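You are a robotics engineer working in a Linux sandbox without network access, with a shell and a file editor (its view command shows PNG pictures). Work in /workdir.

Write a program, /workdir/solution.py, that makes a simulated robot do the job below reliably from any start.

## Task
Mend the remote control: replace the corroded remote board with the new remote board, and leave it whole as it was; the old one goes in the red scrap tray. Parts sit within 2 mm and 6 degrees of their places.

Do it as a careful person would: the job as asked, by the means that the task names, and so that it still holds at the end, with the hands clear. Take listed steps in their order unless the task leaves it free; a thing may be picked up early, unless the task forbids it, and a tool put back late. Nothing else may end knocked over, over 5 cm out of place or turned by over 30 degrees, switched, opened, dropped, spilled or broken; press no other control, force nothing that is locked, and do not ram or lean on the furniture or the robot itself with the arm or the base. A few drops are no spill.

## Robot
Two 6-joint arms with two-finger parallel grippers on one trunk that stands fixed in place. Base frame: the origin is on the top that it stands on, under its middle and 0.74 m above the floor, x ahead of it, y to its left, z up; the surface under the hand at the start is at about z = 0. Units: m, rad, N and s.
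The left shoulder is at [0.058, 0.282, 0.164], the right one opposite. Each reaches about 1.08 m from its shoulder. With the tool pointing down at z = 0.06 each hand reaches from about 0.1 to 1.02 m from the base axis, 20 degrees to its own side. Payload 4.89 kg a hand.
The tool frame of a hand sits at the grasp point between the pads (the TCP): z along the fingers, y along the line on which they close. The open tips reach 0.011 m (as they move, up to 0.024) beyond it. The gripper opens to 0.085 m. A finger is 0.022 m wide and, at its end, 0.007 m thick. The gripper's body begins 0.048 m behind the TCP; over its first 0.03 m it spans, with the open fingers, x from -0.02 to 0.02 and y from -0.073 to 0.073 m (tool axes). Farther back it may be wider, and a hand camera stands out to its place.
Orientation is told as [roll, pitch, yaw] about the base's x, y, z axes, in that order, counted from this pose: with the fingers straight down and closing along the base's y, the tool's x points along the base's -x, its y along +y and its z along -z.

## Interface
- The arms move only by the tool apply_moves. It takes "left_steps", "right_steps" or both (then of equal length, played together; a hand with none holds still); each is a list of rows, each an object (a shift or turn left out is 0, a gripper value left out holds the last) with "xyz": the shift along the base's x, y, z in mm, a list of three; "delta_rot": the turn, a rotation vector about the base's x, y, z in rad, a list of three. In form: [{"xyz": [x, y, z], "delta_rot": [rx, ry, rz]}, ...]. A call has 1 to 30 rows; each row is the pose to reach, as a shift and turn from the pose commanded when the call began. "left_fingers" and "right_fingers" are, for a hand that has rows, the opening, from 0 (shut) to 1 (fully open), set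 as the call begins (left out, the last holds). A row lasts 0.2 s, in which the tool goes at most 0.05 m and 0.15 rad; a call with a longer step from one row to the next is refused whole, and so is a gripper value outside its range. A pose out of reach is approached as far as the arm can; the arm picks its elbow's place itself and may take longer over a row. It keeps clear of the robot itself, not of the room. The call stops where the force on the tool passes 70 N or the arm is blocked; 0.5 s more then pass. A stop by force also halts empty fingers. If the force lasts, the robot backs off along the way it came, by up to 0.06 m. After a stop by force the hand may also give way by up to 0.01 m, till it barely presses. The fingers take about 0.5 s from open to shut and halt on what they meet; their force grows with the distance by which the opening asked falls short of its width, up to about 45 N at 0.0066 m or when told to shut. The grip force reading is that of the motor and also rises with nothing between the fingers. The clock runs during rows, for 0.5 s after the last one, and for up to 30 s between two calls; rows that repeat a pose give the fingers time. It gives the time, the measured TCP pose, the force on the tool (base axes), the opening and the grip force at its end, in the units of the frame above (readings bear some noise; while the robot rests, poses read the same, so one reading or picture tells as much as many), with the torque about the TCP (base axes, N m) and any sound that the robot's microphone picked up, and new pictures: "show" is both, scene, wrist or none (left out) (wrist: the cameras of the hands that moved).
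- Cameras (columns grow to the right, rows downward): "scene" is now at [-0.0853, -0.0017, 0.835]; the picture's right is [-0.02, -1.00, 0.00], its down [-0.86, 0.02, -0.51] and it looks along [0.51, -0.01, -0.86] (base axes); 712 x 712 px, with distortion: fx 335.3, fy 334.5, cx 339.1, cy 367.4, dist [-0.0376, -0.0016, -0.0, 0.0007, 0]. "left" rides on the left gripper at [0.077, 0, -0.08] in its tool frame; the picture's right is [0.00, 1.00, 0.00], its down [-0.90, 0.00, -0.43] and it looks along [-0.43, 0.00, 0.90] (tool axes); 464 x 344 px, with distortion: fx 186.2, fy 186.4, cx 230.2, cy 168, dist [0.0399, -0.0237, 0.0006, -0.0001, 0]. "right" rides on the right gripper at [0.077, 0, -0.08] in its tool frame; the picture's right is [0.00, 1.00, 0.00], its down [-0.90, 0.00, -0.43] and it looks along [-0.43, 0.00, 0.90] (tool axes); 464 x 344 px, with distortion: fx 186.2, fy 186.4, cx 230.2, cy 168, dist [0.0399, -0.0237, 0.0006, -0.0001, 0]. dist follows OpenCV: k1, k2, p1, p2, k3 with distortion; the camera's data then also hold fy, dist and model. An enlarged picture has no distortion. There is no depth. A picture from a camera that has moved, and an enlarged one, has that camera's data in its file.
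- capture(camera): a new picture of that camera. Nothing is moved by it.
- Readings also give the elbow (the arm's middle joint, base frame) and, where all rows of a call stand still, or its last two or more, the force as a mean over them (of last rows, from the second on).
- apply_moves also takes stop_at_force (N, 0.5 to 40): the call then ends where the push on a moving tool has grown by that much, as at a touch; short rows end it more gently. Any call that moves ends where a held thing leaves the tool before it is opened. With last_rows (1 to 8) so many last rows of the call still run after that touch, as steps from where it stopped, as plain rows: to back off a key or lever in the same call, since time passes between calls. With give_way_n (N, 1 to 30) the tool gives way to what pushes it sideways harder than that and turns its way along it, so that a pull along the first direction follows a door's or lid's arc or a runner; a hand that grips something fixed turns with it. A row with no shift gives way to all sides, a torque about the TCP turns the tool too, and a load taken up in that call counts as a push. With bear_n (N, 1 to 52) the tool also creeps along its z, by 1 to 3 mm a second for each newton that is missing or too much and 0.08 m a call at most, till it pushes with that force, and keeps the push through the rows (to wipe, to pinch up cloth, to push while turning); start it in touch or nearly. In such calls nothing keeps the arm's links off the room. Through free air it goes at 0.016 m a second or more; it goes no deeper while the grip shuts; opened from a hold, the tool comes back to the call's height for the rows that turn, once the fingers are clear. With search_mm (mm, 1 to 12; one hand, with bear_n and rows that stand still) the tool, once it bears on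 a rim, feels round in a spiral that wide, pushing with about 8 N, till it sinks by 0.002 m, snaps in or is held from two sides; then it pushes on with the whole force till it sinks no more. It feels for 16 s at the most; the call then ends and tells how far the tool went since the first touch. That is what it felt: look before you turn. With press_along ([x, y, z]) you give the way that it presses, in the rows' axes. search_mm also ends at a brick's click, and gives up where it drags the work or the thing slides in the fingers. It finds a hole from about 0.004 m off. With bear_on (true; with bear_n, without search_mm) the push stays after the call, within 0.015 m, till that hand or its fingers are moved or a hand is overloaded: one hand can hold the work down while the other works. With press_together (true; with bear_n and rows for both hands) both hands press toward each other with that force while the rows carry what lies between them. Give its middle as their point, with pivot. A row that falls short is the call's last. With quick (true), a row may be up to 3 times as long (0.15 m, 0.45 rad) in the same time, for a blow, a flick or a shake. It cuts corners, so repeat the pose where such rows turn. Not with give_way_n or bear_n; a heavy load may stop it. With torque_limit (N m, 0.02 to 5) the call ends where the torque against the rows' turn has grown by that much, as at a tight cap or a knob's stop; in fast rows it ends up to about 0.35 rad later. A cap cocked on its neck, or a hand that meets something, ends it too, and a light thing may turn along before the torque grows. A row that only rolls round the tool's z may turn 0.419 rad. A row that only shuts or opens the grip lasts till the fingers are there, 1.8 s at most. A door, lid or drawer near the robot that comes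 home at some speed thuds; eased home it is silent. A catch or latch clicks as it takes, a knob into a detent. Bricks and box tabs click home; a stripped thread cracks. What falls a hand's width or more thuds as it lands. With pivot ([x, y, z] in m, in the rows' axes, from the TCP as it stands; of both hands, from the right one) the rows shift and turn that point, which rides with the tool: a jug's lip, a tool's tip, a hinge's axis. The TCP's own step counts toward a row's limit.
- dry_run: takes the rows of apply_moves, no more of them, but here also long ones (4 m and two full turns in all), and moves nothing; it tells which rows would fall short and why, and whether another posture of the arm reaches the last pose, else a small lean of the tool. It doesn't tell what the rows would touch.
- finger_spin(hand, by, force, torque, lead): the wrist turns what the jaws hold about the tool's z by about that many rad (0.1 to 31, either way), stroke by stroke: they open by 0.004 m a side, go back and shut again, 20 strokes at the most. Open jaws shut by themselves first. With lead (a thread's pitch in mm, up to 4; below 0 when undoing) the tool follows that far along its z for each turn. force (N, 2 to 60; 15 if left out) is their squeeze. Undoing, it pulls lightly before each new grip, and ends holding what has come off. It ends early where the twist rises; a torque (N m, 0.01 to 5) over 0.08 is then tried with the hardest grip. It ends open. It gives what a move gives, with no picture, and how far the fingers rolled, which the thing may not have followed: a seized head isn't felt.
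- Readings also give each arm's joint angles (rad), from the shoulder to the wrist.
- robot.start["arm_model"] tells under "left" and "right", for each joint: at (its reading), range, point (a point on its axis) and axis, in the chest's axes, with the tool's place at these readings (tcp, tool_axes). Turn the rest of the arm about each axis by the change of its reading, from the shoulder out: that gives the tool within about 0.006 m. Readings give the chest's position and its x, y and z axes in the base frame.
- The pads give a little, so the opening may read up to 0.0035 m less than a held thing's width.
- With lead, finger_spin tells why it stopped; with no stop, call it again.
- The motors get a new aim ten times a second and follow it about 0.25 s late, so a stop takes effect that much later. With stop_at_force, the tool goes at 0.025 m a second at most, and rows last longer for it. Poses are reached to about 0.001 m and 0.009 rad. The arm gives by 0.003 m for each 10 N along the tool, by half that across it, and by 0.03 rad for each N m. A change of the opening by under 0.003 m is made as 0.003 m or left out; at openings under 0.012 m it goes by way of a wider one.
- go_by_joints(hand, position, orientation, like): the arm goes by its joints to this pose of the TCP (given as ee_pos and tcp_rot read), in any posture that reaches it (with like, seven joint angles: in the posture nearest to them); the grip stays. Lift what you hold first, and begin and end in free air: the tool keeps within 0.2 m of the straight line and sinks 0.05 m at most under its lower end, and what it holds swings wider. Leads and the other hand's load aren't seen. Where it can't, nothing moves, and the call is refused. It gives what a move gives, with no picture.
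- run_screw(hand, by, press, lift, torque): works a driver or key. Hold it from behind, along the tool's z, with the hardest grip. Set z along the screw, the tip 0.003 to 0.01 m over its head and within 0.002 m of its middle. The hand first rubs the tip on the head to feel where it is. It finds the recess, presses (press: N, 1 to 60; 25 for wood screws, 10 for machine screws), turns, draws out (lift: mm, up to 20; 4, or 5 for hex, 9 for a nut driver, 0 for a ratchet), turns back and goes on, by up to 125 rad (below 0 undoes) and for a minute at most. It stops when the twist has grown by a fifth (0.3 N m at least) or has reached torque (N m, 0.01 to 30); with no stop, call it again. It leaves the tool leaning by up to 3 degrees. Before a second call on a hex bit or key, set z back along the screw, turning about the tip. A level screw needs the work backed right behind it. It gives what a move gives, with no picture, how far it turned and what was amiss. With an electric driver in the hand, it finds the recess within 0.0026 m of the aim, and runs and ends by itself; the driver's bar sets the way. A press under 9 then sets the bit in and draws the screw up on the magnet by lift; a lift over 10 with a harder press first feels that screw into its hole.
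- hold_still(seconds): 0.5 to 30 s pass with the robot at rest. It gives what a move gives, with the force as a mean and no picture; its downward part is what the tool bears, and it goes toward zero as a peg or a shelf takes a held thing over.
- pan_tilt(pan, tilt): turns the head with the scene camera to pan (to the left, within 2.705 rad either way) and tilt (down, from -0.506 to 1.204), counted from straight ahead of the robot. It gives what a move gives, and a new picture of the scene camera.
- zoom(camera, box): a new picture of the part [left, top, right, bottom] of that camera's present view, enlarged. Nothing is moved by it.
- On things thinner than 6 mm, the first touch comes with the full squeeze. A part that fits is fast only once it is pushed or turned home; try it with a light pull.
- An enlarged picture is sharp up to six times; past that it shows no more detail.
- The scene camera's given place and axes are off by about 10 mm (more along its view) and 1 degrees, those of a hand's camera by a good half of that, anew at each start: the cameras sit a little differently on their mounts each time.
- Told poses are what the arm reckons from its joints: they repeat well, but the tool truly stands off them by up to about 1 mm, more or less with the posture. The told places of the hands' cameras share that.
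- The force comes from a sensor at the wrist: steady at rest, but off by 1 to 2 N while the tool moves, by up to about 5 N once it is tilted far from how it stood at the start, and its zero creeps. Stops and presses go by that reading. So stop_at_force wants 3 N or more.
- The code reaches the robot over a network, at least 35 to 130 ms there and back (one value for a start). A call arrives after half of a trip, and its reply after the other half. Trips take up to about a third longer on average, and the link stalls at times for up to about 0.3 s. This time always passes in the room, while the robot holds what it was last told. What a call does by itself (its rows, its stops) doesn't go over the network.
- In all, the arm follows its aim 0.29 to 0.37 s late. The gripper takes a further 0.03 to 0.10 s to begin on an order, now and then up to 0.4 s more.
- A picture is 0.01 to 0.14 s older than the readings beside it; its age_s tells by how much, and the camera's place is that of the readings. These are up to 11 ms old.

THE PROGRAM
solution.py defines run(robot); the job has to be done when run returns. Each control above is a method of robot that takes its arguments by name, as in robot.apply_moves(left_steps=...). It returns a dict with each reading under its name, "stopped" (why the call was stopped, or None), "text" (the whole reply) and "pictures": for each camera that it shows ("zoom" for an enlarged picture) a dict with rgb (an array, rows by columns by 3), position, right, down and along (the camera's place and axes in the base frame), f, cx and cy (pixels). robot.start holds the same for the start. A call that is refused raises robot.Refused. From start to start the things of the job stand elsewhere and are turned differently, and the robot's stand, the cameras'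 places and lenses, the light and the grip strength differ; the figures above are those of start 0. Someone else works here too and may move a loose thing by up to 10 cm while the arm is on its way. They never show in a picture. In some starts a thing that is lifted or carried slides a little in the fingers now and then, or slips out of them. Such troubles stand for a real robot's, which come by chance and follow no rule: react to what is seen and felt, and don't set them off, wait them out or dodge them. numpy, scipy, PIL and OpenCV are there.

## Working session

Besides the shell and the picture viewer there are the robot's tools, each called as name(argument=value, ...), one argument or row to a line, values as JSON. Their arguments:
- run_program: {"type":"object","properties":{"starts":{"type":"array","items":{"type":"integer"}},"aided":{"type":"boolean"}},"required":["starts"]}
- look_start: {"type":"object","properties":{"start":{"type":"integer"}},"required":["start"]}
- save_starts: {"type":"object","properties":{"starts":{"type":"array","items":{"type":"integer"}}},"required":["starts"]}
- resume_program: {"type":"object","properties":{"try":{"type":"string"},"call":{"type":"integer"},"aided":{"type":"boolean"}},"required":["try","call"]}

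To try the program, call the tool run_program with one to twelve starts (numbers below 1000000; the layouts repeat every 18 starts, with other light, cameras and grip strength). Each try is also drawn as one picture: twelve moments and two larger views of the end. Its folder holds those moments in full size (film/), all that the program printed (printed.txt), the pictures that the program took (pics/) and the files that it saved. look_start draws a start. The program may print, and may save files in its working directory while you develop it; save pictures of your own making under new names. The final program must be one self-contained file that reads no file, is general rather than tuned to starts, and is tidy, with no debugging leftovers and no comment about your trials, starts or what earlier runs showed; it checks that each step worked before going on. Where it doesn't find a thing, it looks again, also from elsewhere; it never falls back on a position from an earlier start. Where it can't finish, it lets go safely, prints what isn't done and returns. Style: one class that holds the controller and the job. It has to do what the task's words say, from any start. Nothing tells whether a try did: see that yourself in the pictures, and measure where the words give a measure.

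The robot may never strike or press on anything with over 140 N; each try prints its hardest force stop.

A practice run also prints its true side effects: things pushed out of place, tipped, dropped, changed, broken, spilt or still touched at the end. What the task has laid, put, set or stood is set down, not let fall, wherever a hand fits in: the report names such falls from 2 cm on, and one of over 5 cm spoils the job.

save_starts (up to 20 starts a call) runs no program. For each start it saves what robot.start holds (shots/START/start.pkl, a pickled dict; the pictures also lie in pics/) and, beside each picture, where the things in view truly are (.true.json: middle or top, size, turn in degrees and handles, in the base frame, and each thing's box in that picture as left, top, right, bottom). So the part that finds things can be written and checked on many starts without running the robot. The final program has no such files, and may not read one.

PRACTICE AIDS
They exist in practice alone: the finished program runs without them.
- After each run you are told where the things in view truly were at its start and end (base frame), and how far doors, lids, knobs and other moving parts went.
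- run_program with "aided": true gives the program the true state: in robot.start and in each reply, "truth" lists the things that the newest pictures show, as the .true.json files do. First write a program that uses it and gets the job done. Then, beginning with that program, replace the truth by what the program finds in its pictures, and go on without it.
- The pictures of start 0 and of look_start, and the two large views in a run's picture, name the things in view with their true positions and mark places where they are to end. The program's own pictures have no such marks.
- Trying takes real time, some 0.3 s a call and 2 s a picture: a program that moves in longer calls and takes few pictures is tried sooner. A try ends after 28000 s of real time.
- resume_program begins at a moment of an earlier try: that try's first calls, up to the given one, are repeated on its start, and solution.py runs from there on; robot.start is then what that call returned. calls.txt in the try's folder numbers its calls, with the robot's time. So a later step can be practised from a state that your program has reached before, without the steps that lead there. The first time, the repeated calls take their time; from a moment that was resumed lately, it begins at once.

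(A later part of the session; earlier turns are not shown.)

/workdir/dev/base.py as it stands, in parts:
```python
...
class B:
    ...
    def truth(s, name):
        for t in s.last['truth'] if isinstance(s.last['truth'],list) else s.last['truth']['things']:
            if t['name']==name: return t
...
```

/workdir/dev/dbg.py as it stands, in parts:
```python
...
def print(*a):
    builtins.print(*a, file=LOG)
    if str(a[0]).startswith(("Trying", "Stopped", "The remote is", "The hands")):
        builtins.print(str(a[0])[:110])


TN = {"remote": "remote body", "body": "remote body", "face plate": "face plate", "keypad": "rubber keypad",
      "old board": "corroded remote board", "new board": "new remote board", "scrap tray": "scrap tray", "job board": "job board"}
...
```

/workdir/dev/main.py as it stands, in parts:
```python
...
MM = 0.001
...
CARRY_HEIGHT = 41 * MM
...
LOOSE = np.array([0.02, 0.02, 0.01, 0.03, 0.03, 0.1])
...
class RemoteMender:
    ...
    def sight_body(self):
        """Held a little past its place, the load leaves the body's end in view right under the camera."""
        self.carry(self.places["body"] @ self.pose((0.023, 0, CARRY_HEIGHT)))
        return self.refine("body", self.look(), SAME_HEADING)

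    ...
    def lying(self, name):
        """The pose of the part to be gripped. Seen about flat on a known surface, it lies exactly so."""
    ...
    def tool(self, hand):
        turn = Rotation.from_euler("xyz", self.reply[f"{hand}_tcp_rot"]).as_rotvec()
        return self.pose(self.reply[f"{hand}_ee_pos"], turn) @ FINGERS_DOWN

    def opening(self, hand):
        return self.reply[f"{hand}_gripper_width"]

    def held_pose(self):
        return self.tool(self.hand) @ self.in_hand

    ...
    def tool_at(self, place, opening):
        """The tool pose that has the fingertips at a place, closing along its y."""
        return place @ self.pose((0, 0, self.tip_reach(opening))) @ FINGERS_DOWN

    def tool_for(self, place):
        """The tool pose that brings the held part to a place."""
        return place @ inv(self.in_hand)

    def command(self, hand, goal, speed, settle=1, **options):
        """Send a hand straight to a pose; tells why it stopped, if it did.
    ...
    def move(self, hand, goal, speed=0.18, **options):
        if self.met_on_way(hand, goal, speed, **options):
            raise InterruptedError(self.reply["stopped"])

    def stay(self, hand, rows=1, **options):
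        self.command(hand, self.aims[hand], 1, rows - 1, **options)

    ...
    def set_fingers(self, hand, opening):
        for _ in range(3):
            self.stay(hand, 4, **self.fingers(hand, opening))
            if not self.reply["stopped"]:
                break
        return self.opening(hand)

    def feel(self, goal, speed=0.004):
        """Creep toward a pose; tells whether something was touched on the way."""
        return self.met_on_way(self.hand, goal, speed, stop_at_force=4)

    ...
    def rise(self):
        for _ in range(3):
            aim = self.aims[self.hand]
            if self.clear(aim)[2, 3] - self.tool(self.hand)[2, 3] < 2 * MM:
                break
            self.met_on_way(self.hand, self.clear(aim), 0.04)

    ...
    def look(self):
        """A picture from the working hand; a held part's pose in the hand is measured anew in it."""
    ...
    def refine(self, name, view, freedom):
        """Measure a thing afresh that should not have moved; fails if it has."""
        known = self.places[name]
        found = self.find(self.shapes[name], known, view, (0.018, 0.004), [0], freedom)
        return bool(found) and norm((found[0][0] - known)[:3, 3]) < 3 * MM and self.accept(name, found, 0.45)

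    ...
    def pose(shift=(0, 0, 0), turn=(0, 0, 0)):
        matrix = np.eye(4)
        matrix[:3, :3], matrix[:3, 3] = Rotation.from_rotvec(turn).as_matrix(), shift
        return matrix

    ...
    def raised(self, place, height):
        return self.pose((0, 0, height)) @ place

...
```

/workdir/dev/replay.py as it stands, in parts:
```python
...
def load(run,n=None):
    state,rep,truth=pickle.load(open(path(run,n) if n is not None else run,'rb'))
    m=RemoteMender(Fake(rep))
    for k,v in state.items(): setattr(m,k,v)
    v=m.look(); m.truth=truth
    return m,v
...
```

```bash
cd /workdir; sed -n 760,1200p dev/main.py; cat dev/dbg.py
```

```text
        known = self.places[name]
        found = self.find(self.shapes[name], known, view, (0.018, 0.004), [0], freedom)
        return bool(found) and norm((found[0][0] - known)[:3, 3]) < 3 * MM and self.accept(name, found, 0.45)

    def accept(self, name, found, needed):
        place, quality = max(found, key=lambda hit: hit[1], default=(None, 0))
        if quality < needed:
            return False
        self.places[name] = place if name in ("remote", "body", "keypad") else self.facing(place, self.heading())
        return True

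    # ------------------------------------------------------------------ fitting edges to pictures

    @staticmethod
    def view_of(picture, mount=np.eye(4)):
        told = np.eye(4)
        axes = np.column_stack([picture["right"], picture["down"], picture["along"]])
        told[:3, :3], told[:3, 3] = Rotation.from_matrix(axes).as_matrix(), picture["position"]
        return SimpleNamespace(
            told=told, pose=told @ mount, boxes=[], dist=picture.get("dist", np.zeros(5)),
            focal=np.array([picture["f"], picture.get("fy", picture["f"])]),
            centre=np.array([picture["cx"], picture["cy"]]),
            image=cv2.GaussianBlur(picture["rgb"].astype(np.float32), (0, 0), 0.7))

    @staticmethod
    def project(view, points, camera=None):
        camera = view.pose if camera is None else camera
        local = (points - camera[:3, 3]) @ camera[:3, :3]
        x, y = (local[..., i] / np.maximum(local[..., 2], MM) for i in (0, 1))
        k1, k2, p1, p2, k3 = view.dist
        r2 = np.minimum(x * x + y * y, 3.0)
        gain = 1 + r2 * (k1 + r2 * (k2 + r2 * k3))
        bent = np.stack([x * gain + 2 * p1 * x * y + p2 * (r2 + 2 * x * x),
                         y * gain + 2 * p2 * x * y + p1 * (r2 + 2 * y * y)], -1)
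        return bent * view.focal + view.centre

    @staticmethod
    def sample(image, pixels):
        return cv2.remap(image, pixels.astype(np.float32), None, cv2.INTER_LINEAR,
                         borderMode=cv2.BORDER_REPLICATE)

    def visible(self, view, points, pixels):
        """Which points lie in the picture and behind neither the gripper nor its load."""
        seen = ((pixels > 3) & (pixels < np.array(view.image.shape[1::-1]) - 4)).all(-1)
        for frame, low, high in view.boxes:
            eye = self.apply(inv(frame), view.pose[:3, 3])
            ray = self.apply(inv(frame), points) - eye + 1e-9
            a, b = (low - eye) / ray, (high - eye) / ray
            enter, leave = np.minimum(a, b).max(-1), np.maximum(a, b).min(-1)
            seen &= (enter > leave) | (enter > 1) | (leave < 0)
        return seen

    def silhouette(self, shape, place, view):
        """Of the levels of each edge sample, the one that lies outermost as the camera sees it."""
        eye = self.apply(inv(place), view.pose[:3, 3])
        outward = np.cross(np.cross((0, 0, 1), shape.normals), shape.points[:, 0] - eye)
        outward *= np.sign((outward * shape.normals).sum(1))[:, None]
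        level = np.einsum("nkj,nj->nk", shape.points, outward).argmax(1)
        return shape.points[np.arange(len(level)), level]

    def match(self, shape, place, view, reach):
        """For each edge sample, the likeliest edge in the picture within so many pixels across it."""
        points = self.silhouette(shape, place, view)
        pixels, along, out = (self.project(view, self.apply(place, points + 1e-4 * step))
                              for step in (0, np.cross((0, 0, 1), shape.normals), shape.normals))
        along = (along - pixels) / (norm(along - pixels, axis=1, keepdims=True) + 1e-12)
        across = along[:, ::-1] * (1, -1)
        across *= np.sign((across * (out - pixels)).sum(1))[:, None]
        steps = np.arange(-reach - 1.5, reach + 1.6, 0.5)
        line = pixels[:, None] + across[:, None] * steps[:, None]
        colours = np.mean([self.sample(view.image, line + k * along[:, None]) for k in (-1, 0, 1)], 0)
        profile = np.einsum("nsj,nj->ns", colours, shape.cues)
        slope = profile[:, 4:] - profile[:, :-4]
        before, here, after, steps = slope[:, :-2], slope[:, 1:-1], slope[:, 2:], steps[3:-3]
        contrast = here / (colours[:, 3:-3].max(2) + 12)
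        merit = np.minimum(contrast, 0.6) * np.exp(-0.5 * (steps / (0.8 * reach)) ** 2)
        merit *= (here >= before) & (here > after) & (contrast > 0.07)
        best = np.arange(len(points)), merit.argmax(1)
        offset = steps[best[1]] + 0.25 * ((before - after) / np.minimum(before - 2 * here + after, -1e-6))[best]
        seen = self.visible(view, self.apply(place, points), pixels)
        hit = seen & (merit[best] > 0)
        close = np.abs(offset) < np.clip(((out - pixels) * across).sum(1) * 11, 1.5, 2.4)
        return SimpleNamespace(
            points=points[hit], across=across[hit], pixels=(pixels + across * offset[:, None])[hit],
            weights=np.minimum(contrast[best] / 0.25, 1)[hit], seen=seen, close=hit & close)

    def misfit(self, found, place, view, camera=None):
        pixels = self.project(view, self.apply(place, found.points), camera)
        return ((pixels - found.pixels) * found.across).sum(1)

    def fit(self, shape, guess, view, freedom):
        """Pull a model on to the picture's edges. Gives its pose and the share of edges that agree."""
        place = guess
        for reach in (6, 4, 3, 2, 2, 2):
            found = self.match(shape, place, view, reach)
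            for _ in range(3):
                error = self.misfit(found, place, view)
                slopes = np.array([(self.misfit(found, self.nudged(place, step), view) - error) / 1e-5
                                   for step in np.eye(6) * 1e-5])
                weighted = slopes * found.weights / (1 + (4 * error / reach) ** 2) ** 2
                strayed = self.vector(inv(guess) @ place)
                place = self.nudged(place, -np.linalg.solve(
                    weighted @ slopes.T + np.diag(freedom ** -2), weighted @ error + strayed / freedom ** 2))
        found = self.match(shape, place, view, 2.5)
        shares = [found.close[group].sum() / max(found.seen[group].sum(), 0.25 * group.sum()) for group in shape.groups]
        return place, 0.5 * (min(shares) + np.mean(shares))

    def find(self, shape, around, view, span, turns, freedom, cell=MM, count=3):
        """Slide and turn a model in the plane of a pose, and fit it where it agrees best."""
        height = shape.points[:, 0, 2].mean()
        margin = int(norm(shape.points[..., :2], axis=-1).max() / cell * 1.25) + 2
        nx, ny = (int(half / cell) for half in span)
        x, y = np.meshgrid(*(np.arange(-n - margin, n + margin + 1) * cell for n in (nx, ny)))
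        plane = self.apply(around, np.dstack([x, y, np.full_like(x, height)]))
        pixels = self.project(view, plane)
        flat = cv2.GaussianBlur(self.sample(view.image, pixels), (0, 0), 0.8)
        slopes = np.array(np.gradient(flat, axis=(1, 0))) / (flat.max(2, keepdims=True) + 12)
        slopes *= self.visible(view, plane, pixels)[..., None]
        fields = {}
        for cue in map(tuple, np.unique(shape.cues, axis=0)):
            slope = slopes @ np.float32(cue)
            fields[cue] = slope / np.sqrt((slope ** 2).sum(0) + 0.04 ** 2)
        eye = self.apply(inv(around), view.pose[:3, 3])
        some = np.linspace(0, len(shape.cues) - 1, min(len(shape.cues), 130)).astype(int)
        best = np.full((2 * ny + 1, 2 * nx + 1), -np.inf, np.float32)
        best_turn = np.zeros_like(best)
        for turn in turns:
            turned = self.pose(turn=(0, 0, turn))
            rays = self.apply(turned, self.silhouette(shape, around @ turned, view)[some]) - eye
            cells = (eye + rays * (height - eye[2]) / rays[:, 2:])[:, :2] / cell + margin
            cells = np.clip(np.round(cells).astype(int), 0, 2 * margin)
            normals = np.float32(self.apply(turned, shape.normals[some]))
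            score = np.zeros_like(best)
            for (i, j), normal, cue in zip(cells, normals, shape.cues[some]):
                window = fields[tuple(cue)][:, j:j + 2 * ny + 1, i:i + 2 * nx + 1]
                score += normal[0] * window[0] + normal[1] * window[1]
            best_turn[score > best] = turn
            best = np.maximum(best, score)
        peaks = np.argwhere(best >= cv2.dilate(best, np.ones((7, 7))))
        peaks = peaks[np.argsort(-best[tuple(peaks.T)])][:count]
        guesses = [around @ self.pose(((i - nx) * cell, (j - ny) * cell, 0), (0, 0, best_turn[j, i]))
                   for j, i in peaks]
        return sorted((self.fit(shape, guess, view, freedom) for guess in guesses), key=lambda hit: -hit[1])

    # ------------------------------------------------------------------ models of the things (mm)

    @staticmethod
    def contour(cue, size, levels, counts, radius=0.0, centre=(0, 0), outer=True):
        """Edge samples round a rounded rectangle, at levels given as (height, inset).

        counts tells how many lie on each end, on each side and on each corner.
        """
        half = np.array(size) / 2 - radius
        samples = []
        for quarter in range(4):
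            angle = quarter * np.pi / 2
            normal = np.array([np.cos(angle), np.sin(angle)])
            out, along = normal * half, normal[::-1] * (-1, 1) * half
            count = counts[quarter % 2]
            samples += [(out + along * ((2 * k + 1) / count - 1), normal) for k in range(count)]
            arc = [angle + (k + 0.5) / counts[2] * np.pi / 2 for k in range(counts[2])]
            samples += [(out + along, np.array([np.cos(a), np.sin(a)])) for a in arc]
        return [([(*(centre + point + normal * (radius - inset)), z) for z, inset in (levels * 4)[:4]],
                 (*normal, 0), CUES[cue], outer) for point, normal in samples]

    def build_shapes(self):
        contour = self.contour
        grid = [(14.5 * i, 12.5 * j) for i in range(-3, 4) for j in (-1, 0, 1)]

        def pattern(cue, size, z):
            return [s for centre in grid for s in contour(cue, size, [(z, 0)], (2, 2, 0), 0, centre, False)]

        def pin_holes(z):
            return [s for x in (-57.5, 57.5)
                    for s in contour("hole", (3.6, 3.6), [(z, 0)], (0, 0, 2), 1.8, (x, 0))]

        def keys(low, top):
            colours = {"red": grid[2], "green": grid[-3], "yellow": grid[-2], "blue": grid[-1]}
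            return [s for cue, centre in colours.items() for s in contour(
                cue, (6.7, 6.4), [(top - 2, 0), (low, 0), (top, 2)], (2, 2, 0), 1.5, centre, False)]

        def rim(z):
            return contour("pale", (142.8, 50), [(z + 11.9, 0), (z + 9, 0)], (12, 40, 3), 5.6)

        def board(name, pads):
            return contour(name, (130, 38), [(1.6, 0)], (12, 36, 0), 2) + pattern(pads, (8.15, 7.45), 1.7)

        shell = contour("black", (184.6, 50), [(13, 0), (1.2, 0), (0, 1.2)], (16, 55, 3), 6.3, (20, 0))
        cover = contour("black", (39.3, 50), [(22.5, 0), (25.6, 1.3), (27, 4.5), (1.2, 0)], (10, 8, 2), 6.3, (92.6, 0))
        shell = [s for s in shell if s[0][0][0] < 60]
        cover = [s for s in cover if s[0][0][0] > 82]
        shapes = {
            "job board": contour("blue", (600, 240), [(0, 0)], (20, 45, 0), 12),
            "scrap tray": contour("red", (170, 85), [(17.5, 0), (0, 2)], (14, 28, 3), 8),
            "rest": contour("black", (100, 20), [(7, 0), (8, 1), (1, 0)], (8, 24, 0), 1.5),
            "body": shell + cover,
            "remote": rim(13) + cover + keys(24.9, 30),
            "face plate": rim(0) + pattern("hole", (8.7, 8), 11.9),
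            "keypad": contour("pale", (130, 38.1), [(2, 0), (0, 0)], (12, 36, 0), 1.5) + pin_holes(2) + keys(2, 10),
            "old board": board("old board", "pad on brown"),
            "new board": board("new board", "pad on green")}
        for name, samples in shapes.items():
            points, normals, cues, outer = map(np.array, zip(*samples))
            ends = np.abs(normals[:, 0]) > 0.3
            groups = [group for group in (outer & ends, outer & ~ends, ~outer) if group.any()]
            shapes[name] = SimpleNamespace(points=points * MM, normals=normals, cues=cues, groups=groups)
        return shapes

    # ------------------------------------------------------------------ geometry

    @staticmethod
    def kind(name):
        return "rest" if name.startswith("rest") else name

    @staticmethod
    def pose(shift=(0, 0, 0), turn=(0, 0, 0)):
        matrix = np.eye(4)
        matrix[:3, :3], matrix[:3, 3] = Rotation.from_rotvec(turn).as_matrix(), shift
        return matrix

    @staticmethod
    def vector(place):
        return np.r_[place[:3, 3], Rotation.from_matrix(place[:3, :3]).as_rotvec()]

    @staticmethod
    def apply(place, points):
        return np.asarray(points) @ place[:3, :3].T + place[:3, 3]

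    def nudged(self, place, step):
        return place @ self.pose(step[:3], step[3:])

    def raised(self, place, height):
        return self.pose((0, 0, height)) @ place

    @staticmethod
    def yaw(place):
        return np.arctan2(place[1, 0], place[0, 0])

    def level(self, place):
        return self.pose(place[:3, 3], (0, 0, self.yaw(place)))

    def facing(self, place, other):
        """A symmetric thing's pose, turned half round if it then points more nearly like another."""
        return place if place[:3, 0] @ other[:3, 0] >= 0 else place @ self.pose(turn=(0, 0, np.pi))

    @staticmethod
    def corners(name):
        return np.array([SIZE[name] * (x, y, 0) for x in (-0.5, 0.5) for y in (-0.5, 0.5)])

    @staticmethod
    def grid(length, width):
        return np.array([(x * length, y * width, 0) for x in np.linspace(-0.5, 0.5, 15)
                         for y in np.linspace(-0.5, 0.5, 7)])

    def footprint(self, name):
        return self.apply(self.places[name], self.grid(*SIZE[name][:2]))

    def relief(self, points, without):
        """The height of what is known to lie under each point, one thing left out."""
        top = self.floor - JOB_BOARD_THICKNESS * (self.distance_to("job board", points) > 4 * MM)
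        for name in set(self.places) - {without, "job board"}:
            place, outside = self.places[name], self.distance_to(name, points)
            local = self.apply(inv(place), points)
            local[:, 2] = SIZE[self.kind(name)][2]
            if name == "scrap tray":
                local[outside < -6 * MM, 2] = TRAY_FLOOR
            if name == "body":
                local[local[:, 0] < SIZE["face plate"][0] / 2, 2] = SEAT["face plate"]
            top = np.where(outside < 0, np.maximum(top, self.apply(place, local)[:, 2]), top)
        return top

    def distance_to(self, name, points):
        """How far points lie outside a thing's outline, seen from above; below 0 inside it."""
        middle = (BODY_MIDDLE if name in ("remote", "body") else 0, 0)
        local = self.apply(inv(self.level(self.places[name])), points)[:, :2] - middle
        return (np.abs(local) - SIZE[self.kind(name)][:2] / 2).max(1)


def run(robot):
    RemoteMender(robot).mend()


# ======================= debug wrapper =======================
np.set_printoptions(suppress=True, linewidth=200)
import builtins
LOG = open("log.txt", "w", buffering=1)


def print(*a):
    builtins.print(*a, file=LOG)
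    if str(a[0]).startswith(("Trying", "Stopped", "The remote is", "The hands")):
        builtins.print(str(a[0])[:110])


TN = {"remote": "remote body", "body": "remote body", "face plate": "face plate", "keypad": "rubber keypad",
      "old board": "corroded remote board", "new board": "new remote board", "scrap tray": "scrap tray", "job board": "job board"}


class Spy:
    def __init__(self, robot):
        self._r = robot
        self.start = robot.start
        self.Refused = robot.Refused
        self.n = 0
        self.truth = {t["name"]: t for t in robot.start.get("truth", [])}
        self.tt = {k: 0 for k in self.truth}

    def __getattr__(self, name):
        f = getattr(self._r, name)

        def call(**kw):
            rep = f(**kw)
            self.n += 1
            for t in rep.get("truth", None) or []:
                self.truth[t["name"]] = t
                self.tt[t["name"]] = self.n
            if kw.get("show"):
                self.last_shown, self.shown_n = rep, self.n
            extra = [l for l in rep["text"].split("\n") if l.startswith("heard") or l.startswith("stopped")]
            if name == "apply_moves":
                h = "left" if "left_steps" in kw else "right"
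                opts = {k: (round(float(v), 3) if isinstance(v, float) else v) for k, v in kw.items() if "steps" not in k}
                print(f"  #{self.n} {rep['time_s']:.0f}s {h[0]} n{len(kw[h + '_steps'])} {rep[h + '_ee_pos']} {rep[h + '_tcp_rot']} F{rep[h + '_force']} w{rep[h + '_gripper_width']} g{rep[h + '_grip_force']} {opts or ''} {[e[:70] for e in extra] or ''}")
            else:
                print(f"  #{self.n} {name} {extra or ''}")
            return rep
        return call


class Dbg(RemoteMender):
    def err(self, name, place):
        t = self.robot.truth.get(TN.get(name, ""))
        v = self.vector(place)
        txt = f"{name} at {np.round(v[:3] * 1000, 1)} yaw {np.degrees(np.arctan2(place[1, 0], place[0, 0])):.1f} tilt {np.degrees(np.arccos(min(1, place[2, 2]))):.1f}"
        if t and "centre" in t:
            c = self.apply(place, (BODY_MIDDLE if name in ("remote", "body") else 0, 0, 0))
            e = (c[:2] - t["centre"][:2]) * 1000
            dy = (np.degrees(np.arctan2(place[1, 0], place[0, 0])) - t["yaw"] + 45) % 90 - 45
            txt += f" | ERR xy {np.round(e, 1)} z {(c[2] - t['foot_top_z'][0]) * 1000:.1f} yaw {dy:.1f} (tilt {t['tilt']}, age {self.robot.n - self.robot.tt[t['name']]})"
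        return txt

    def accept(self, name, found, needed):
        ok = super().accept(name, found, needed)
        if not needed:
            return ok
        qs = [round(float(q), 2) for _, q in found][:4]
        print(" ACCEPT" if ok else " REJECT", qs, self.err(name, self.places[name] if ok else max(found, key=lambda h: h[1])[0]) if found else name)
        return ok

    def measure_hold(self, view):
        name = self.held
        ok = super().measure_hold(view)
        print(" HOLD" if ok else " NOHOLD", np.round(self.vector(self.in_hand @ FINGERS_DOWN) * 1000, 1), self.err(name, self.held_pose()))
        return ok

    def look(self, *a, **k):
        import pickle, copy
        state = copy.deepcopy({k: getattr(self, k) for k in ("places", "held", "in_hand", "mount", "floor", "hand", "aims", "calibrated")})
        try:
            return super().look(*a, **k)
        finally:
            rep = self.robot.last_shown
            pickle.dump((state, rep, dict(self.robot.truth)), open(f"look{self.robot.shown_n:03d}.pkl", "wb"))

    def persist(self, what, step):
        print("=====", what)
        super().persist(what, step)
        if what.startswith("calib"):
            print(" MOUNT", np.round(self.vector(self.mount) * 1000, 1), "floor", round(self.floor * 1000, 2))
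            for n, p in self.places.items():
                print("   ", self.err(n, p))


def run(robot):
    Dbg(Spy(robot)).mend()
```

```bash
cd /workdir; cat dev/f.sh dev/lg.sh dev/mk.py dev/pl.py dev/g6.py; dev/f.sh 033 12 190 203 230; echo; dev/f.sh 033 18 182 194 230; echo; dev/f.sh 033 20 176 187 230
```

```text
#!/bin/bash
# f.sh RUN START A B [width]
awk -v a=$3 -v b=$4 '/^  #/{n=substr($1,2)+0} n>=a&&n<=b' /workdir/runs/$(printf %03d $1)_start$2/log.txt | sed -e 's/ at \[\([^]]*\)\]/ \1/' -e 's/  */ /g' -e 's/ (left hand)//' -e "s/'//g" -e 's/stop_at_force/saf/' -e 's/, age [0-9]*//' -e 's/the force on the tool changed.*/F/' -e 's/stopped in row/row/' -e 's/; the comm.*//' -e 's/, / /g'| cut -c1-${5:-170}
#!/bin/bash
# condensed log: lg.sh RUN START [width]
d=/workdir/runs/$(printf %03d $1)_start$2; f=$d/log.txt; [ -f $f ] || f=$d/printed.txt
awk '/^  #/{n=$1; if ($0 ~ /heard|stopped/ && $0 !~ /stop_at_force.: 4/) print substr($0,1,230); next}{print n, $0}' $f | sed -e 's/ at \[[^]]*\] yaw [-0-9.]*//' -e 's/, age [0-9]*//' -e 's/  */ /g' -e 's/stopped in row//' -e 's/ (left hand): the force on the tool changed.*//' | cut -c1-${3:-170}
"""mk.py RUN START N body.py : solution.py = main + dbg + state of look N + def go(m) from body.py"""
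import sys,pickle,base64
run,start,n,body=sys.argv[1:5]
state,_,_=pickle.load(open(f'/workdir/runs/{int(run):03d}_start{start}/look{int(n):03d}.pkl','rb'))
s=open('/workdir/dev/main.py').read()+open('/workdir/dev/dbg.py').read()+open(body).read()
s+=f'''
def run(robot):
    import pickle,base64
    m=Dbg(Spy(robot))
    for k,v in pickle.loads(base64.b64decode({base64.b64encode(pickle.dumps(state))!r})).items(): setattr(m,k,v)
    m.closed=False
    go(m)
'''
open('/workdir/solution.py','w').write(s)
s=open('/workdir/dev/main.py').read()
def rep(a,b,n=1):
    global s
    assert s.count(a)==n,(a,s.count(a))
    s=s.replace(a,b)
def between(a,b,new):
    global s
    assert s.count(a)==1,(a,s.count(a))
    i=s.index(a); j=s.index(b,i); s=s[:i]+new+s[j:]
def done():
    open('/workdir/dev/main.py','w').write(s)
    open('/workdir/solution.py','w').write(s+open('/workdir/dev/dbg.py').read())
    compile(s,'main','exec')

def go(m):
    name=m.held
    def tz():
        m.stay('left',show='wrist'); t=m.robot.truth[TN[name]]; return round(m.tool('left')[2,3]*1000-t["foot_top_z"][0]*1000)
    g=m.aims['left']
    for speed in (0.05,0.1,0.18,0.1,0.18):
        out=[tz()]
        for k in range(4):
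            m.command('left',m.pose((-0.02,-0.2,0))@g@m.pose(turn=(0,0,0.5)),speed); 
            m.command('left',g,speed); out.append(tz())
        print("RES",speed,out,m.opening('left'))

awk: fatal: cannot open file `/workdir/runs/027_start12/log.txt' for reading: No such file or directory
awk: fatal: cannot open file `/workdir/runs/027_start18/log.txt' for reading: No such file or directory
awk: fatal: cannot open file `/workdir/runs/027_start20/log.txt' for reading: No such file or directory
```

```bash
cd /workdir; dev/f.sh 33 12 186 203 230; echo; dev/f.sh 33 18 180 194 230; echo; dev/f.sh 33 20 174 187 230
```

```text
 #186 294s l n3 [0.3329 -0.0527 0.0793] [0.002 -0.003 -1.147] F[-0.3 -0.4 -0.4] w0.0848 g0.0 
 #187 295s l n4 [0.3941 -0.0093 0.0798] [-0.002 0.003 -1.478] F[-1.1 0.1 -0.6] w0.0848 g0.0 {left_fingers: 1.0} 
 #188 297s l n4 [0.3937 -0.0089 0.0696] [-0.002 0.003 -1.476] F[-1.0 -0.4 -0.3] w0.0848 g0.0 {saf: 7} 
 #189 298s l n1 [0.3938 -0.0089 0.0697] [-0.002 0.003 -1.476] F[-1.1 -0.2 -0.6] w0.0848 g0.1 {show: wrist} 
 ACCEPT [0.84 0.14 0.13] keypad 392.2 10.8 6.8 yaw -84.7 tilt 0.5 | ERR xy [-0.8 0.8] z -0.2 yaw 0.3 (tilt 0)
 #190 299s l n3 [0.394 -0.0093 0.0798] [-0.002 0.003 -1.476] F[-0.9 0.5 -0.6] w0.0848 g0.1 
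 #191 300s l n2 [0.3929 0.0034 0.0795] [-0.002 -0.005 -1.476] F[-0.7 0.4 -0.3] w0.0392 g0.1 {left_fingers: 0.462} 
 #192 303s l n8 [0.3932 0.0033 0.0491] [-0.002 -0.005 -1.476] F[-1.1 0.1 0.0] w0.0392 g0.2 {saf: 7} 
 #193 304s l n5 [0.3932 0.0031 0.0382] [-0.002 -0.005 -1.476] F[-0.4 0.1 0.3] w0.0392 g0.0 {saf: 7} 
 #194 306s l n1 [0.3932 0.0031 0.0383] [-0.002 -0.005 -1.476] F[-0.5 0.1 0.3] w0.0392 g0.2 {show: wrist} 
 ACCEPT [0.89 0.32 0.14] keypad 392.3 11.1 6.9 yaw -84.7 tilt 0.7 | ERR xy [-0.7 1.1] z -0.1 yaw 0.3 (tilt 0)
 #195 307s l n3 [0.393 0.0036 0.0337] [-0.002 0.003 -1.477] F[-0.9 0.2 0.7] w0.0392 g0.1 {saf: 7} 
 #196 309s l n4 [0.3934 0.0035 0.0359] [0.0 0.003 -1.477] F[-2.6 0.7 5.1] w0.0196 g11.0 {left_fingers: 0.199} 
 #197 311s l n6 [0.3925 0.0038 0.0693] [0.0 0.003 -1.477] F[-0.5 0.1 -1.0] w0.0196 g10.8 
 #198 312s l n2 [0.3925 0.0039 0.0722] [0.0 0.003 -1.477] F[-0.5 0.1 -0.9] w0.0196 g10.4 
 #199 313s l n1 [0.3924 0.0039 0.0721] [0.0 0.003 -1.477] F[-0.8 0.1 -0.9] w0.0196 g10.6 {show: wrist} 
 HOLD [ 7. -0.7 29.2 3.5 -17. -0. ] keypad 391. 10.9 42.9 yaw -84.6 tilt 0.8 | ERR xy [-1. 0.9] z -0.1 yaw 0.4 (tilt 0)
 #200 314s l n2 [0.3924 0.0038 0.0752] [0.0 0.003 -1.477] F[-0.7 0.0 -1.9] w0.0196 g10.3 
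 #201 316s l n7 [0.3382 -0.0609 0.0772] [0.003 0.012 -1.145] F[-0.6 1.0 -0.7] w0.016 g0.1 [row 7: the held thing left the tool
 #202 317s l n1 [0.3381 -0.061 0.077] [0.003 0.012 -1.145] F[-0.6 0.6 -0.4] w0.016 g0.0 
Trying again to fit the keypad: the keypad slipped out of the fingers.
 #203 318s l n2 [0.3381 -0.061 0.08] [0.003 0.012 -1.145] F[-0.8 -0.1 -0.5] w0.016 g0.0 

 #180 268s l n3 [0.2155 -0.141 0.0787] [0.002 -0.001 -1.597] F[0.4 -0.2 -0.5] w0.0846 g0.0 
 #181 269s l n2 [0.2155 -0.1286 0.0788] [0.002 0.0 -1.588] F[0.1 -0.2 0.0] w0.0398 g0.0 {left_fingers: 0.462} 
 #182 271s l n6 [0.2156 -0.1286 0.0568] [0.002 0.0 -1.588] F[0.1 0.0 0.3] w0.0398 g0.1 {saf: 7} 
 #183 273s l n5 [0.2156 -0.1288 0.0454] [0.002 0.0 -1.588] F[0.5 -0.1 0.3] w0.0398 g0.0 {saf: 7} 
 #184 274s l n1 [0.2157 -0.1289 0.0455] [0.002 0.0 -1.588] F[0.3 0.0 0.2] w0.0398 g0.1 {show: wrist} 
 ACCEPT [0.77 0.25 0.21] keypad 215.7 -121.1 14.6 yaw -91.4 tilt 0.5 | ERR xy [-0.3 -0.1] z -0.4 yaw -0.4 (tilt 0)
 #185 275s l n3 [0.2158 -0.1287 0.0414] [0.002 0.0 -1.588] F[0.3 0.2 0.2] w0.0398 g0.0 {saf: 7} 
 #186 276s l n4 [0.2157 -0.1288 0.0419] [0.002 0.0 -1.597] F[0.0 0.5 3.1] w0.0195 g10.3 {left_fingers: 0.199} 
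 #187 278s l n5 [0.2156 -0.1287 0.0712] [0.002 -0.002 -1.597] F[0.4 0.1 -0.7] w0.0195 g11.0 
 #188 279s l n1 [0.2155 -0.1286 0.0711] [0.002 0.0 -1.597] F[0.4 0.1 -0.7] w0.0195 g10.4 {show: wrist} 
 HOLD [ 7.6 0.1 27.9 6.8 -14.3 -1.4] keypad 215.9 -121. 43.2 yaw -91.4 tilt 0.9 | ERR xy [-0.1 0. ] z -0.8 yaw -0.4 (tilt 1)
 #189 281s l n2 [0.2157 -0.1288 0.0729] [0.002 -0.002 -1.597] F[0.2 0.3 -0.6] w0.0195 g10.4 
 #190 283s l n10 [0.2206 0.0405 0.0752] [0.007 0.016 -1.632] F[0.2 -0.7 0.1] w0.0195 g10.6 
 #191 284s l n1 [0.2206 0.0404 0.0752] [0.007 0.016 -1.632] F[0.2 -0.7 -0.2] w0.0195 g10.6 {show: wrist} 
 HOLD [ 7.7 0.3 29.3 7.8 -12.6 6. ] keypad 221.6 48.5 46. yaw -93.9 tilt 0.2 | ERR xy [-0.4 -0.5] z 0.0 yaw 0.1 (tilt 1)
 ACCEPT [0.72 0.14] body 222.7 71.8 6.5 yaw -93.3 tilt 0.0 | ERR xy [ 0.5 -0.2] z -0.5 yaw -0.3 (tilt 0)
 #192 286s l n3 [0.2216 0.064 0.0729] [0.007 0.014 -1.623] F[0.5 -0.2 0.1] w0.0164 g0.0 [row 3: the held thing left the tool
 #193 286s l n1 [0.2215 0.0639 0.0728] [0.007 0.016 -1.623] F[0.2 -0.2 0.1] w0.0164 g0.1 
Trying again to fit the keypad: the keypad slipped out of the fingers.
 #194 288s l n2 [0.2218 0.0638 0.0794] [0.007 0.016 -1.623] F[0.0 0.0 -0.3] w0.0164 g0.1 

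 #174 304s l n1 [0.1891 -0.1632 0.0696] [0.0 0.0 -1.515] F[-0.1 -0.1 0.4] w0.0847 g0.1 {show: wrist} 
 ACCEPT [0.93 0.19 0.17] keypad 187.9 -142.9 15.5 yaw -86.9 tilt 0.3 | ERR xy [-0.1 0.1] z 0.5 yaw 0.1 (tilt 0)
 #175 305s l n3 [0.189 -0.1632 0.0792] [0.0 -0.002 -1.515] F[0.2 -0.3 0.2] w0.0847 g0.2 
 #176 307s l n2 [0.1881 -0.1503 0.079] [0.0 0.0 -1.515] F[0.2 -0.2 0.3] w0.0395 g0.0 {left_fingers: 0.462} 
 #177 309s l n6 [0.1888 -0.1506 0.0569] [0.0 0.0 -1.515] F[0.0 0.2 0.6] w0.0395 g0.1 {saf: 7} 
 #178 311s l n5 [0.1888 -0.1504 0.0458] [0.0 0.0 -1.515] F[0.5 -0.1 0.5] w0.0395 g0.0 {saf: 7} 
 #179 312s l n2 [0.1887 -0.1504 0.0459] [0.0 0.0 -1.515] F[0.2 -0.2 0.4] w0.0395 g0.0 
 #180 313s l n1 [0.1888 -0.1504 0.0459] [0.0 0.0 -1.515] F[0.3 -0.2 0.5] w0.0395 g0.0 {show: wrist} 
 ACCEPT [0.93 0.31 0.2] keypad 187.9 -142.9 15.5 yaw -86.9 tilt 0.1 | ERR xy [-0.1 0.1] z 0.5 yaw 0.1 (tilt 0)
 #181 315s l n3 [0.1886 -0.1497 0.0421] [0.0 0.0 -1.515] F[0.0 0.1 0.8] w0.0395 g0.1 {saf: 7} 
 #182 316s l n4 [0.1885 -0.1499 0.0432] [-0.002 -0.002 -1.515] F[0.0 0.1 3.0] w0.0192 g12.3 {left_fingers: 0.199} 
 #183 318s l n5 [0.1886 -0.1499 0.0721] [0.0 -0.002 -1.517] F[0.2 0.2 -0.6] w0.0192 g12.3 
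 #184 319s l n1 [0.1886 -0.1499 0.0721] [0.0 -0.002 -1.517] F[0.2 -0.2 -0.6] w0.0192 g12.8 {show: wrist} 
 HOLD [ 6.9 -0.1 28.3 -6.6 -12.1 -2.7] keypad 188.2 -143. 43.7 yaw -86.8 tilt 0.9 | ERR xy [ 0.2 -0. ] z -0.3 yaw 0.2 (tilt 0)
 #185 323s l n14 [0.2426 0.1036 0.0766] [-0.005 0.009 -0.777] F[-0.1 -0.2 0.1] w0.0156 g0.1 [row 14: the held thing left the tool
 #186 324s l n1 [0.2425 0.1036 0.0764] [-0.005 0.009 -0.775] F[0.0 -0.2 -0.1] w0.0156 g0.0 
Trying again to fit the keypad: the keypad slipped out of the fingers.
 #187 326s l n2 [0.2425 0.1036 0.0792] [-0.005 0.009 -0.775] F[0.1 -0.2 0.2] w0.0156 g0.1 
```

```bash
cd /workdir; cat > dev/g7.py <<'E'

def go(m):
    m.look()
    try:
        m.sight_body()
        print("RES held", m.held, m.opening('left'))
    except InterruptedError as e:
        print("RES lost", e)
E
python3 dev/mk.py 33 12 199 dev/g7.py; ls runs/033_start12 | head -80; sed -n 196,203p runs/033_start12/calls.txt | cut -c1-300
```

```text
calls.txt
film
film.png
log.txt
look008.pkl
look011.pkl
look014.pkl
look017.pkl
look021.pkl
look024.pkl
look035.pkl
look038.pkl
look043.pkl
look060.pkl
look061.pkl
look063.pkl
look066.pkl
look077.pkl
look081.pkl
look090.pkl
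look096.pkl
look100.pkl
look111.pkl
look115.pkl
look119.pkl
look124.pkl
look132.pkl
look134.pkl
look137.pkl
look145.pkl
look149.pkl
look153.pkl
look162.pkl
look166.pkl
look169.pkl
look173.pkl
look181.pkl
look185.pkl
look189.pkl
look194.pkl
look199.pkl
look206.pkl
look210.pkl
pics
printed.txt
solution.py
196 308.6 s apply_moves
197 310.6 s apply_moves
198 311.7 s apply_moves
199 312.6 s apply_moves
200 314.4 s apply_moves
201 316.3 s apply_moves
202 317.3 s apply_moves
203 318.4 s apply_moves
```

resume_program(
  try="033_start12",
  call=199,
  aided=true,
)

```text
start 12: the program ran to its end; ended at 318 s after 4 calls; force stops 0; side effects: none; picture: runs/035_start12/film.png
truly, at the start (base frame, m): remote body middle [0.335, -0.053, 0.02], turned -66.0 degrees; new remote board middle [0.442, -0.197, 0.016], turned -85.0 degrees; rubber keypad middle [0.326, -0.035, 0.032], turned -66.0 degrees; face plate middle [0.326, -0.035, 0.026], turned -66.0 degrees; red scrap tray top [0.344, 0.216, 0.011], turned 95.0 degrees; remote control leaflet middle [0.62, 0.07, 0.133], turned -91.0 degrees; scrap tray middle [0.344, 0.216, 0.016], turned -85.0 degrees; job board middle [0.35, 0.006, 0.008], turned -85.0 degrees
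truly, at the end (base frame, m): remote body middle [0.334, -0.053, 0.02], turned -66.0 degrees; new remote board middle [0.326, -0.035, 0.026], turned -66.0 degrees; rubber keypad middle [0.381, -0.03, 0.012], turned -67.0 degrees; face plate middle [0.292, -0.211, 0.013], turned -85.0 degrees; corroded remote board middle [0.344, 0.215, 0.012], turned 4.0 degrees; red scrap tray top [0.344, 0.216, 0.011], turned 95.0 degrees; job board middle [0.35, 0.006, 0.008], turned -85.0 degrees; scrap tray middle [0.344, 0.216, 0.016], turned -85.0 degrees; remote control leaflet middle [0.62, 0.07, 0.133], turned -91.0 degrees
```

```bash
cd /workdir; cat runs/035_start12/log.txt | cut -c1-250; ls runs/035_start12/pics
```

```text
  #1 314s l n1 [0.3925, 0.0037, 0.0721] [0.0, 0.004, -1.477] F[-0.9, -0.3, -1.0] w0.0196 g10.8 {'show': 'wrist'} 
 HOLD [  7.1  -0.8  29.3   2.5 -18.6  -0.5] keypad at [391.   10.8  42.8] yaw -84.6 tilt 0.9 | ERR xy [-1.   0.8] z -0.2 yaw 0.4 (tilt 0, age 0)
  #2 315s l n2 [0.3924, 0.0037, 0.0751] [0.0, 0.004, -1.477] F[-0.8, -0.1, -0.9] w0.0196 g10.8  
  #3 317s l n6 [0.3385, -0.0614, 0.0779] [0.01, 0.019, -1.143] F[-0.4, -0.3, -0.4] w0.016 g0.1  ['stopped in row 6 (left hand): the held thing left the tool; the comman']
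  #4 318s l n1 [0.3385, -0.0613, 0.0775] [0.009, 0.017, -1.143] F[-0.6, -0.1, 0.0] w0.016 g0.0  
RES lost the keypad slipped out of the fingers
235_left.json
235_left.png
236_left.json
236_left.png
```

```bash
cd /workdir; cat > dev/g7.py <<'E'

def go(m):
    m.look()
    goal = m.tool_for(m.places["body"] @ m.pose((0.023, 0, CARRY_HEIGHT)))
    m.rise()
    g = m.aims['left']
    try:
        for k in range(3):
            m.move('left', goal, 0.025); m.look()
            m.move('left', g, 0.025); m.look()
        print("RES held", m.held, m.opening('left'))
    except InterruptedError as e:
        print("RES lost", e)
E
python3 dev/mk.py 33 12 199 dev/g7.py
```

```text
(no output)
```

resume_program(
  try="033_start12",
  call=199,
  aided=true,
)

```text
start 12: the program ran to its end; ended at 352 s after 14 calls; force stops 0; side effects: rc keys is still touched; picture: runs/036_start12/film.png
truly, at the start (base frame, m): remote body middle [0.335, -0.053, 0.02], turned -66.0 degrees; new remote board middle [0.442, -0.197, 0.016], turned -85.0 degrees; rubber keypad middle [0.326, -0.035, 0.032], turned -66.0 degrees; face plate middle [0.326, -0.035, 0.026], turned -66.0 degrees; red scrap tray top [0.344, 0.216, 0.011], turned 95.0 degrees; remote control leaflet middle [0.62, 0.07, 0.133], turned -91.0 degrees; scrap tray middle [0.344, 0.216, 0.016], turned -85.0 degrees; job board middle [0.35, 0.006, 0.008], turned -85.0 degrees
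truly, at the end (base frame, m): remote body middle [0.334, -0.053, 0.02], turned -66.0 degrees; new remote board middle [0.326, -0.035, 0.026], turned -66.0 degrees; rubber keypad middle [0.392, 0.01, 0.051], turned -85.0 degrees; face plate middle [0.292, -0.211, 0.013], turned -85.0 degrees; corroded remote board middle [0.344, 0.215, 0.012], turned 4.0 degrees; red scrap tray top [0.344, 0.216, 0.011], turned 95.0 degrees; job board middle [0.35, 0.006, 0.008], turned -85.0 degrees; scrap tray middle [0.344, 0.216, 0.016], turned -85.0 degrees; remote control leaflet middle [0.62, 0.07, 0.133], turned -91.0 degrees
```

```bash
cd /workdir; cat runs/036_start12/log.txt | cut -c1-250
```

```text
  #1 314s l n1 [0.3925, 0.0037, 0.0721] [0.0, 0.004, -1.477] F[-0.9, -0.3, -1.0] w0.0196 g10.8 {'show': 'wrist'} 
 HOLD [  7.   -0.9  29.3   3.5 -19.1  -0.5] keypad at [390.9  10.7  42.9] yaw -84.6 tilt 0.9 | ERR xy [-1.1  0.7] z -0.1 yaw 0.4 (tilt 0, age 0)
  #2 315s l n2 [0.3926, 0.0037, 0.0753] [0.0, 0.004, -1.477] F[-0.5, 0.1, -0.6] w0.0196 g10.6  
  #3 320s l n21 [0.3384, -0.0609, 0.0772] [0.002, 0.012, -1.145] F[-0.5, 0.0, -0.5] w0.0196 g10.0  
  #4 321s l n1 [0.3384, -0.0608, 0.0772] [0.002, 0.012, -1.145] F[-0.7, 0.1, -0.4] w0.0196 g11.0 {'show': 'wrist'} 
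 HOLD [  6.9  -0.4  29.8   8.1 -19.6   0.3] keypad at [335.1 -54.3  47.5] yaw -65.6 tilt 0.6 | ERR xy [-0.9  0.7] z -0.5 yaw 0.4 (tilt 1, age 0)
  #5 326s l n21 [0.3933, 0.0034, 0.0755] [0.0, 0.007, -1.473] F[-0.9, -0.1, -0.1] w0.0196 g11.0  
  #6 327s l n1 [0.3932, 0.0034, 0.0755] [0.0, 0.007, -1.473] F[-1.1, 0.2, -0.1] w0.0196 g10.5 {'show': 'wrist'} 
 HOLD [  7.   -0.8  29.4  11.  -20.9  -0.4] keypad at [391.7  10.5  46.1] yaw -84.4 tilt 1.0 | ERR xy [-0.3  0.5] z 0.1 yaw -0.4 (tilt 0, age 0)
  #7 333s l n21 [0.3378, -0.0612, 0.0771] [0.005, 0.014, -1.145] F[-0.4, 0.8, -1.0] w0.0196 g10.4  
  #8 334s l n1 [0.3378, -0.0612, 0.0772] [0.005, 0.014, -1.145] F[-0.1, 0.5, -0.6] w0.0196 g10.4 {'show': 'wrist'} 
 HOLD [  7.3  -0.4  29.5  14.5 -18.2  -0.3] keypad at [334.4 -54.3  47.8] yaw -65.6 tilt 0.6 | ERR xy [-0.6  0.7] z -0.2 yaw 0.4 (tilt 1, age 0)
  #9 339s l n21 [0.3927, 0.0041, 0.0753] [0.0, 0.005, -1.473] F[-1.0, -0.9, -1.0] w0.0196 g10.6  
  #10 340s l n1 [0.3927, 0.0041, 0.0752] [0.0, 0.005, -1.473] F[-0.9, -1.0, -0.7] w0.0196 g10.3 {'show': 'wrist'} 
 HOLD [  7.   -0.9  29.1  15.9 -18.1  -0.5] keypad at [391.1  11.1  46.1] yaw -84.4 tilt 1.2 | ERR xy [-0.9  1.1] z 0.1 yaw -0.4 (tilt 0, age 0)
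  #11 345s l n21 [0.3378, -0.0615, 0.0769] [0.002, 0.016, -1.145] F[-0.7, 0.1, -0.7] w0.0196 g10.8  
  #12 346s l n1 [0.3379, -0.0614, 0.0769] [0.002, 0.016, -1.145] F[-0.5, 0.4, -0.7] w0.0196 g11.2 {'show': 'wrist'} 
 HOLD [  7.   -0.5  29.7  17.9 -18.7  -0.3] keypad at [334.4 -54.7  47.3] yaw -65.6 tilt 0.9 | ERR xy [-0.6  1.3] z 0.3 yaw 0.4 (tilt 1, age 0)
  #13 351s l n21 [0.3923, 0.0039, 0.0752] [0.0, 0.005, -1.477] F[-0.7, -0.1, -0.5] w0.0196 g10.6  
  #14 352s l n1 [0.3923, 0.0039, 0.0753] [0.0, 0.005, -1.477] F[-0.7, -0.3, -0.4] w0.0196 g10.5 {'show': 'wrist'} 
 HOLD [  7.2  -0.7  29.8  18.9 -18.4  -1.7] keypad at [390.9  11.1  45.5] yaw -84.5 tilt 1.3 | ERR xy [-1.1  1.1] z -0.5 yaw 0.5 (tilt 0, age 0)
RES held keypad 0.0196
```

```bash
cd /workdir; python3 - <<'E'
import pickle
for r,n in (('033_start12',194),('033_start12',199),('033_start18',184),('033_start18',188),('033_start18',191)):
    s,rep,t=pickle.load(open(f'runs/{r}/look{n:03d}.pkl','rb'))
    print(r,n,rep['left_ee_pos'],t['rubber keypad'])
E
cat dev/slides.py; python3 dev/slides.py 22 26 31 33 2>&1 | tail -50
```

```text
033_start12 194 [0.3932, 0.0031, 0.0383] {'name': 'rubber keypad', 'centre': [0.393, 0.01, 0.012], 'size': [0.13, 0.038, 0.01], 'yaw': -85.0, 'tilt': 0, 'foot_top_z': [0.007, 0.017]}
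033_start12 199 [0.3924, 0.0039, 0.0721] {'name': 'rubber keypad', 'centre': [0.392, 0.01, 0.048], 'size': [0.13, 0.038, 0.01], 'yaw': -85.0, 'tilt': 0, 'foot_top_z': [0.043, 0.053]}
033_start18 184 [0.2157, -0.1289, 0.0455] {'name': 'rubber keypad', 'centre': [0.216, -0.121, 0.02], 'size': [0.13, 0.038, 0.01], 'yaw': -91.0, 'tilt': 0, 'foot_top_z': [0.015, 0.025]}
033_start18 188 [0.2155, -0.1286, 0.0711] {'name': 'rubber keypad', 'centre': [0.216, -0.121, 0.049], 'size': [0.13, 0.038, 0.01], 'yaw': -91.0, 'tilt': 1, 'foot_top_z': [0.044, 0.054]}
033_start18 191 [0.2206, 0.0404, 0.0752] {'name': 'rubber keypad', 'centre': [0.222, 0.049, 0.052], 'size': [0.13, 0.038, 0.01], 'yaw': -94.0, 'tilt': 1, 'foot_top_z': [0.046, 0.058]}
import re,glob,sys,numpy as np
np.set_printoptions(suppress=True,linewidth=200,precision=1)
for r in map(int,sys.argv[1:]):
  for d in sorted(glob.glob(f'/workdir/runs/{r:03d}_start*'),key=lambda d:int(d.split('start')[1])):
    prev=None; out=[]; n=0; last=''
    for l in open(d+'/log.txt'):
        mm=re.match(r'  #(\d+) \S+ \w n(\d+)',l)
        if mm:
            n=int(mm.group(1))
            if 'fingers' in l and l.split()[2]=='l': prev=None
            if 'left the tool' in l and 'fingers' not in l and re.search(r' g0\.\d',l) and prev: out.append(f"#{n} LOST {prev[0][:6]} row {re.search(r'row (.d*[0-9]*)',l).group(1)}/{mm.group(2)}"); prev=None
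        m=re.match(r' HOLD \[([^]]*)\] (.*?) at',l)
        if m:
            v=np.array(m.group(1).split(),float)
            if prev and prev[0]==m.group(2):
                e=v-prev[1]
                if abs(e[[0,2]]).max()>1.6 or abs(e[4])>35: out.append(f"#{n} {m.group(2)[:6]} dx{e[0]:.1f} dz{e[2]:.1f} p{e[4]:.0f}")
            prev=(m.group(2),v)
    print(d[-11:],'; '.join(out)[:200])
/022_start0 
/022_start3 
/022_start4 #121 LOST old bo row 13/15; #136 LOST old bo row 5/5
/022_start6 #45 face p dx-0.4 dz-2.5 p-64; #48 face p dx0.4 dz2.3 p67
/022_start7 #141 old bo dx-2.0 dz0.2 p-3; #249 face p dx-0.3 dz3.2 p-2
/022_start9 
/026_start1 #56 face p dx0.3 dz2.8 p-8; #116 old bo dx1.7 dz-0.2 p2
/026_start3 #106 LOST old bo row 6/12; #298 face p dx-1.4 dz-0.5 p-102
/026_start7 #111 old bo dx-2.2 dz0.0 p-1
026_start10 #120 LOST old bo row 4/4
026_start11 #56 face p dx-0.5 dz2.5 p-2; #114 LOST old bo row 4/14
026_start12 #115 LOST old bo row 12/12; #133 LOST old bo row 4/4
026_start13 
026_start14 #122 old bo dx-1.8 dz0.5 p-0; #237 face p dx-1.4 dz-0.3 p-109
026_start15 #124 old bo dx1.8 dz-0.3 p11
026_start16 #54 face p dx0.1 dz2.7 p-1
/031_start1 #127 old bo dx2.1 dz0.5 p-1
/031_start2 
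031_start10 #91 LOST keypad row 6/13
031_start11 
031_start12 #89 keypad dx-0.5 dz2.2 p-15; #92 keypad dx3.5 dz-6.5 p57; #96 keypad dx3.4 dz-5.3 p71; #100 keypad dx3.5 dz-5.4 p32
031_start15 #138 old bo dx1.7 dz0.1 p4
/033_start5 
/033_start8 
033_start12 #100 keypad dx0.0 dz2.0 p-1; #201 LOST keypad row 7/7
033_start17 #167 face p dx-0.4 dz-2.5 p-65; #170 face p dx0.5 dz2.6 p64; #295 keypad dx0.2 dz2.0 p-2
033_start18 #192 LOST keypad row 3/3
033_start19 
033_start20 #185 LOST keypad row 14/14; #208 keypad dx-0.1 dz2.3 p-37
033_start21 #65 face p dx-1.0 dz-3.0 p-129; #69 face p dx1.2 dz2.8 p133
```

```bash
cd /workdir; cat > dev/g7.py <<'E'

def go(m):
    m.look()
    name='keypad'
    for tips,ask,press in ((4,17,0),(2.5,17,0),(1.5,17,0),(2.5,17,12),(2.5,20,0),(2.5,20,12),(2.5,14,0),(2.5,14,20)):
        m.refine(name,m.look(),LOOSE)
        place=m.lying(name)
        grip=m.tool_at(place@m.pose((7.25*MM,0,tips*MM)),31.4*MM)
        m.command('left',grip,0.015)
        m.in_hand=inv(m.tool('left'))@place
        m.set_fingers('left',ask*MM)
        a=(m.tool('left')[2,3]-place[2,3])*1000; f=m.reply['left_force'][2]
        if press:
            m.stay('left',6,bear_n=press)
        b=(m.tool('left')[2,3]-place[2,3])*1000; f2=m.reply['left_force'][2]
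        m.held=name
        m.command('left',m.raised(grip,0.02),0.03)
        try:
            m.look()
        except InterruptedError as e:
            print("RES lost"); return
        t=m.robot.truth[TN[name]]
        print("RES",tips,ask,press,'tcp over underside',round(a,1),f,round(b,1),f2,'held',round(m.in_hand[2,3]*1000,1),round((m.tool('left')[2,3]-t['foot_top_z'][0])*1000,1),'w',m.opening('left'),m.reply['left_grip_force'])
        m.feel(m.tool_for(m.raised(place,-2*MM)),0.01)
        m.places[name]=m.held_pose(); m.held=None
        m.set_fingers('left',39.4*MM)
        m.command('left',m.raised(grip,0.012),0.03)
E
python3 dev/mk.py 33 12 194 dev/g7.py
```

```text
(no output)
```

resume_program(
  try="033_start12",
  call=194,
  aided=true,
)

```text
start 12: the program ran to its end; ended at 418 s after 59 calls; force stops 0; side effects: none; picture: runs/037_start12/film.png
truly, at the start (base frame, m): remote body middle [0.335, -0.053, 0.02], turned -66.0 degrees; new remote board middle [0.442, -0.197, 0.016], turned -85.0 degrees; rubber keypad middle [0.326, -0.035, 0.032], turned -66.0 degrees; face plate middle [0.326, -0.035, 0.026], turned -66.0 degrees; red scrap tray top [0.344, 0.216, 0.011], turned 95.0 degrees; remote control leaflet middle [0.62, 0.07, 0.133], turned -91.0 degrees; scrap tray middle [0.344, 0.216, 0.016], turned -85.0 degrees; job board middle [0.35, 0.006, 0.008], turned -85.0 degrees
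truly, at the end (base frame, m): remote body middle [0.334, -0.053, 0.02], turned -66.0 degrees; new remote board middle [0.326, -0.035, 0.026], turned -66.0 degrees; rubber keypad middle [0.384, 0.009, 0.012], turned -85.0 degrees; face plate middle [0.292, -0.211, 0.013], turned -85.0 degrees; corroded remote board middle [0.344, 0.215, 0.012], turned 4.0 degrees; red scrap tray top [0.344, 0.216, 0.011], turned 95.0 degrees; job board middle [0.35, 0.006, 0.008], turned -85.0 degrees; scrap tray middle [0.344, 0.216, 0.016], turned -85.0 degrees; remote control leaflet middle [0.62, 0.07, 0.133], turned -91.0 degrees
```

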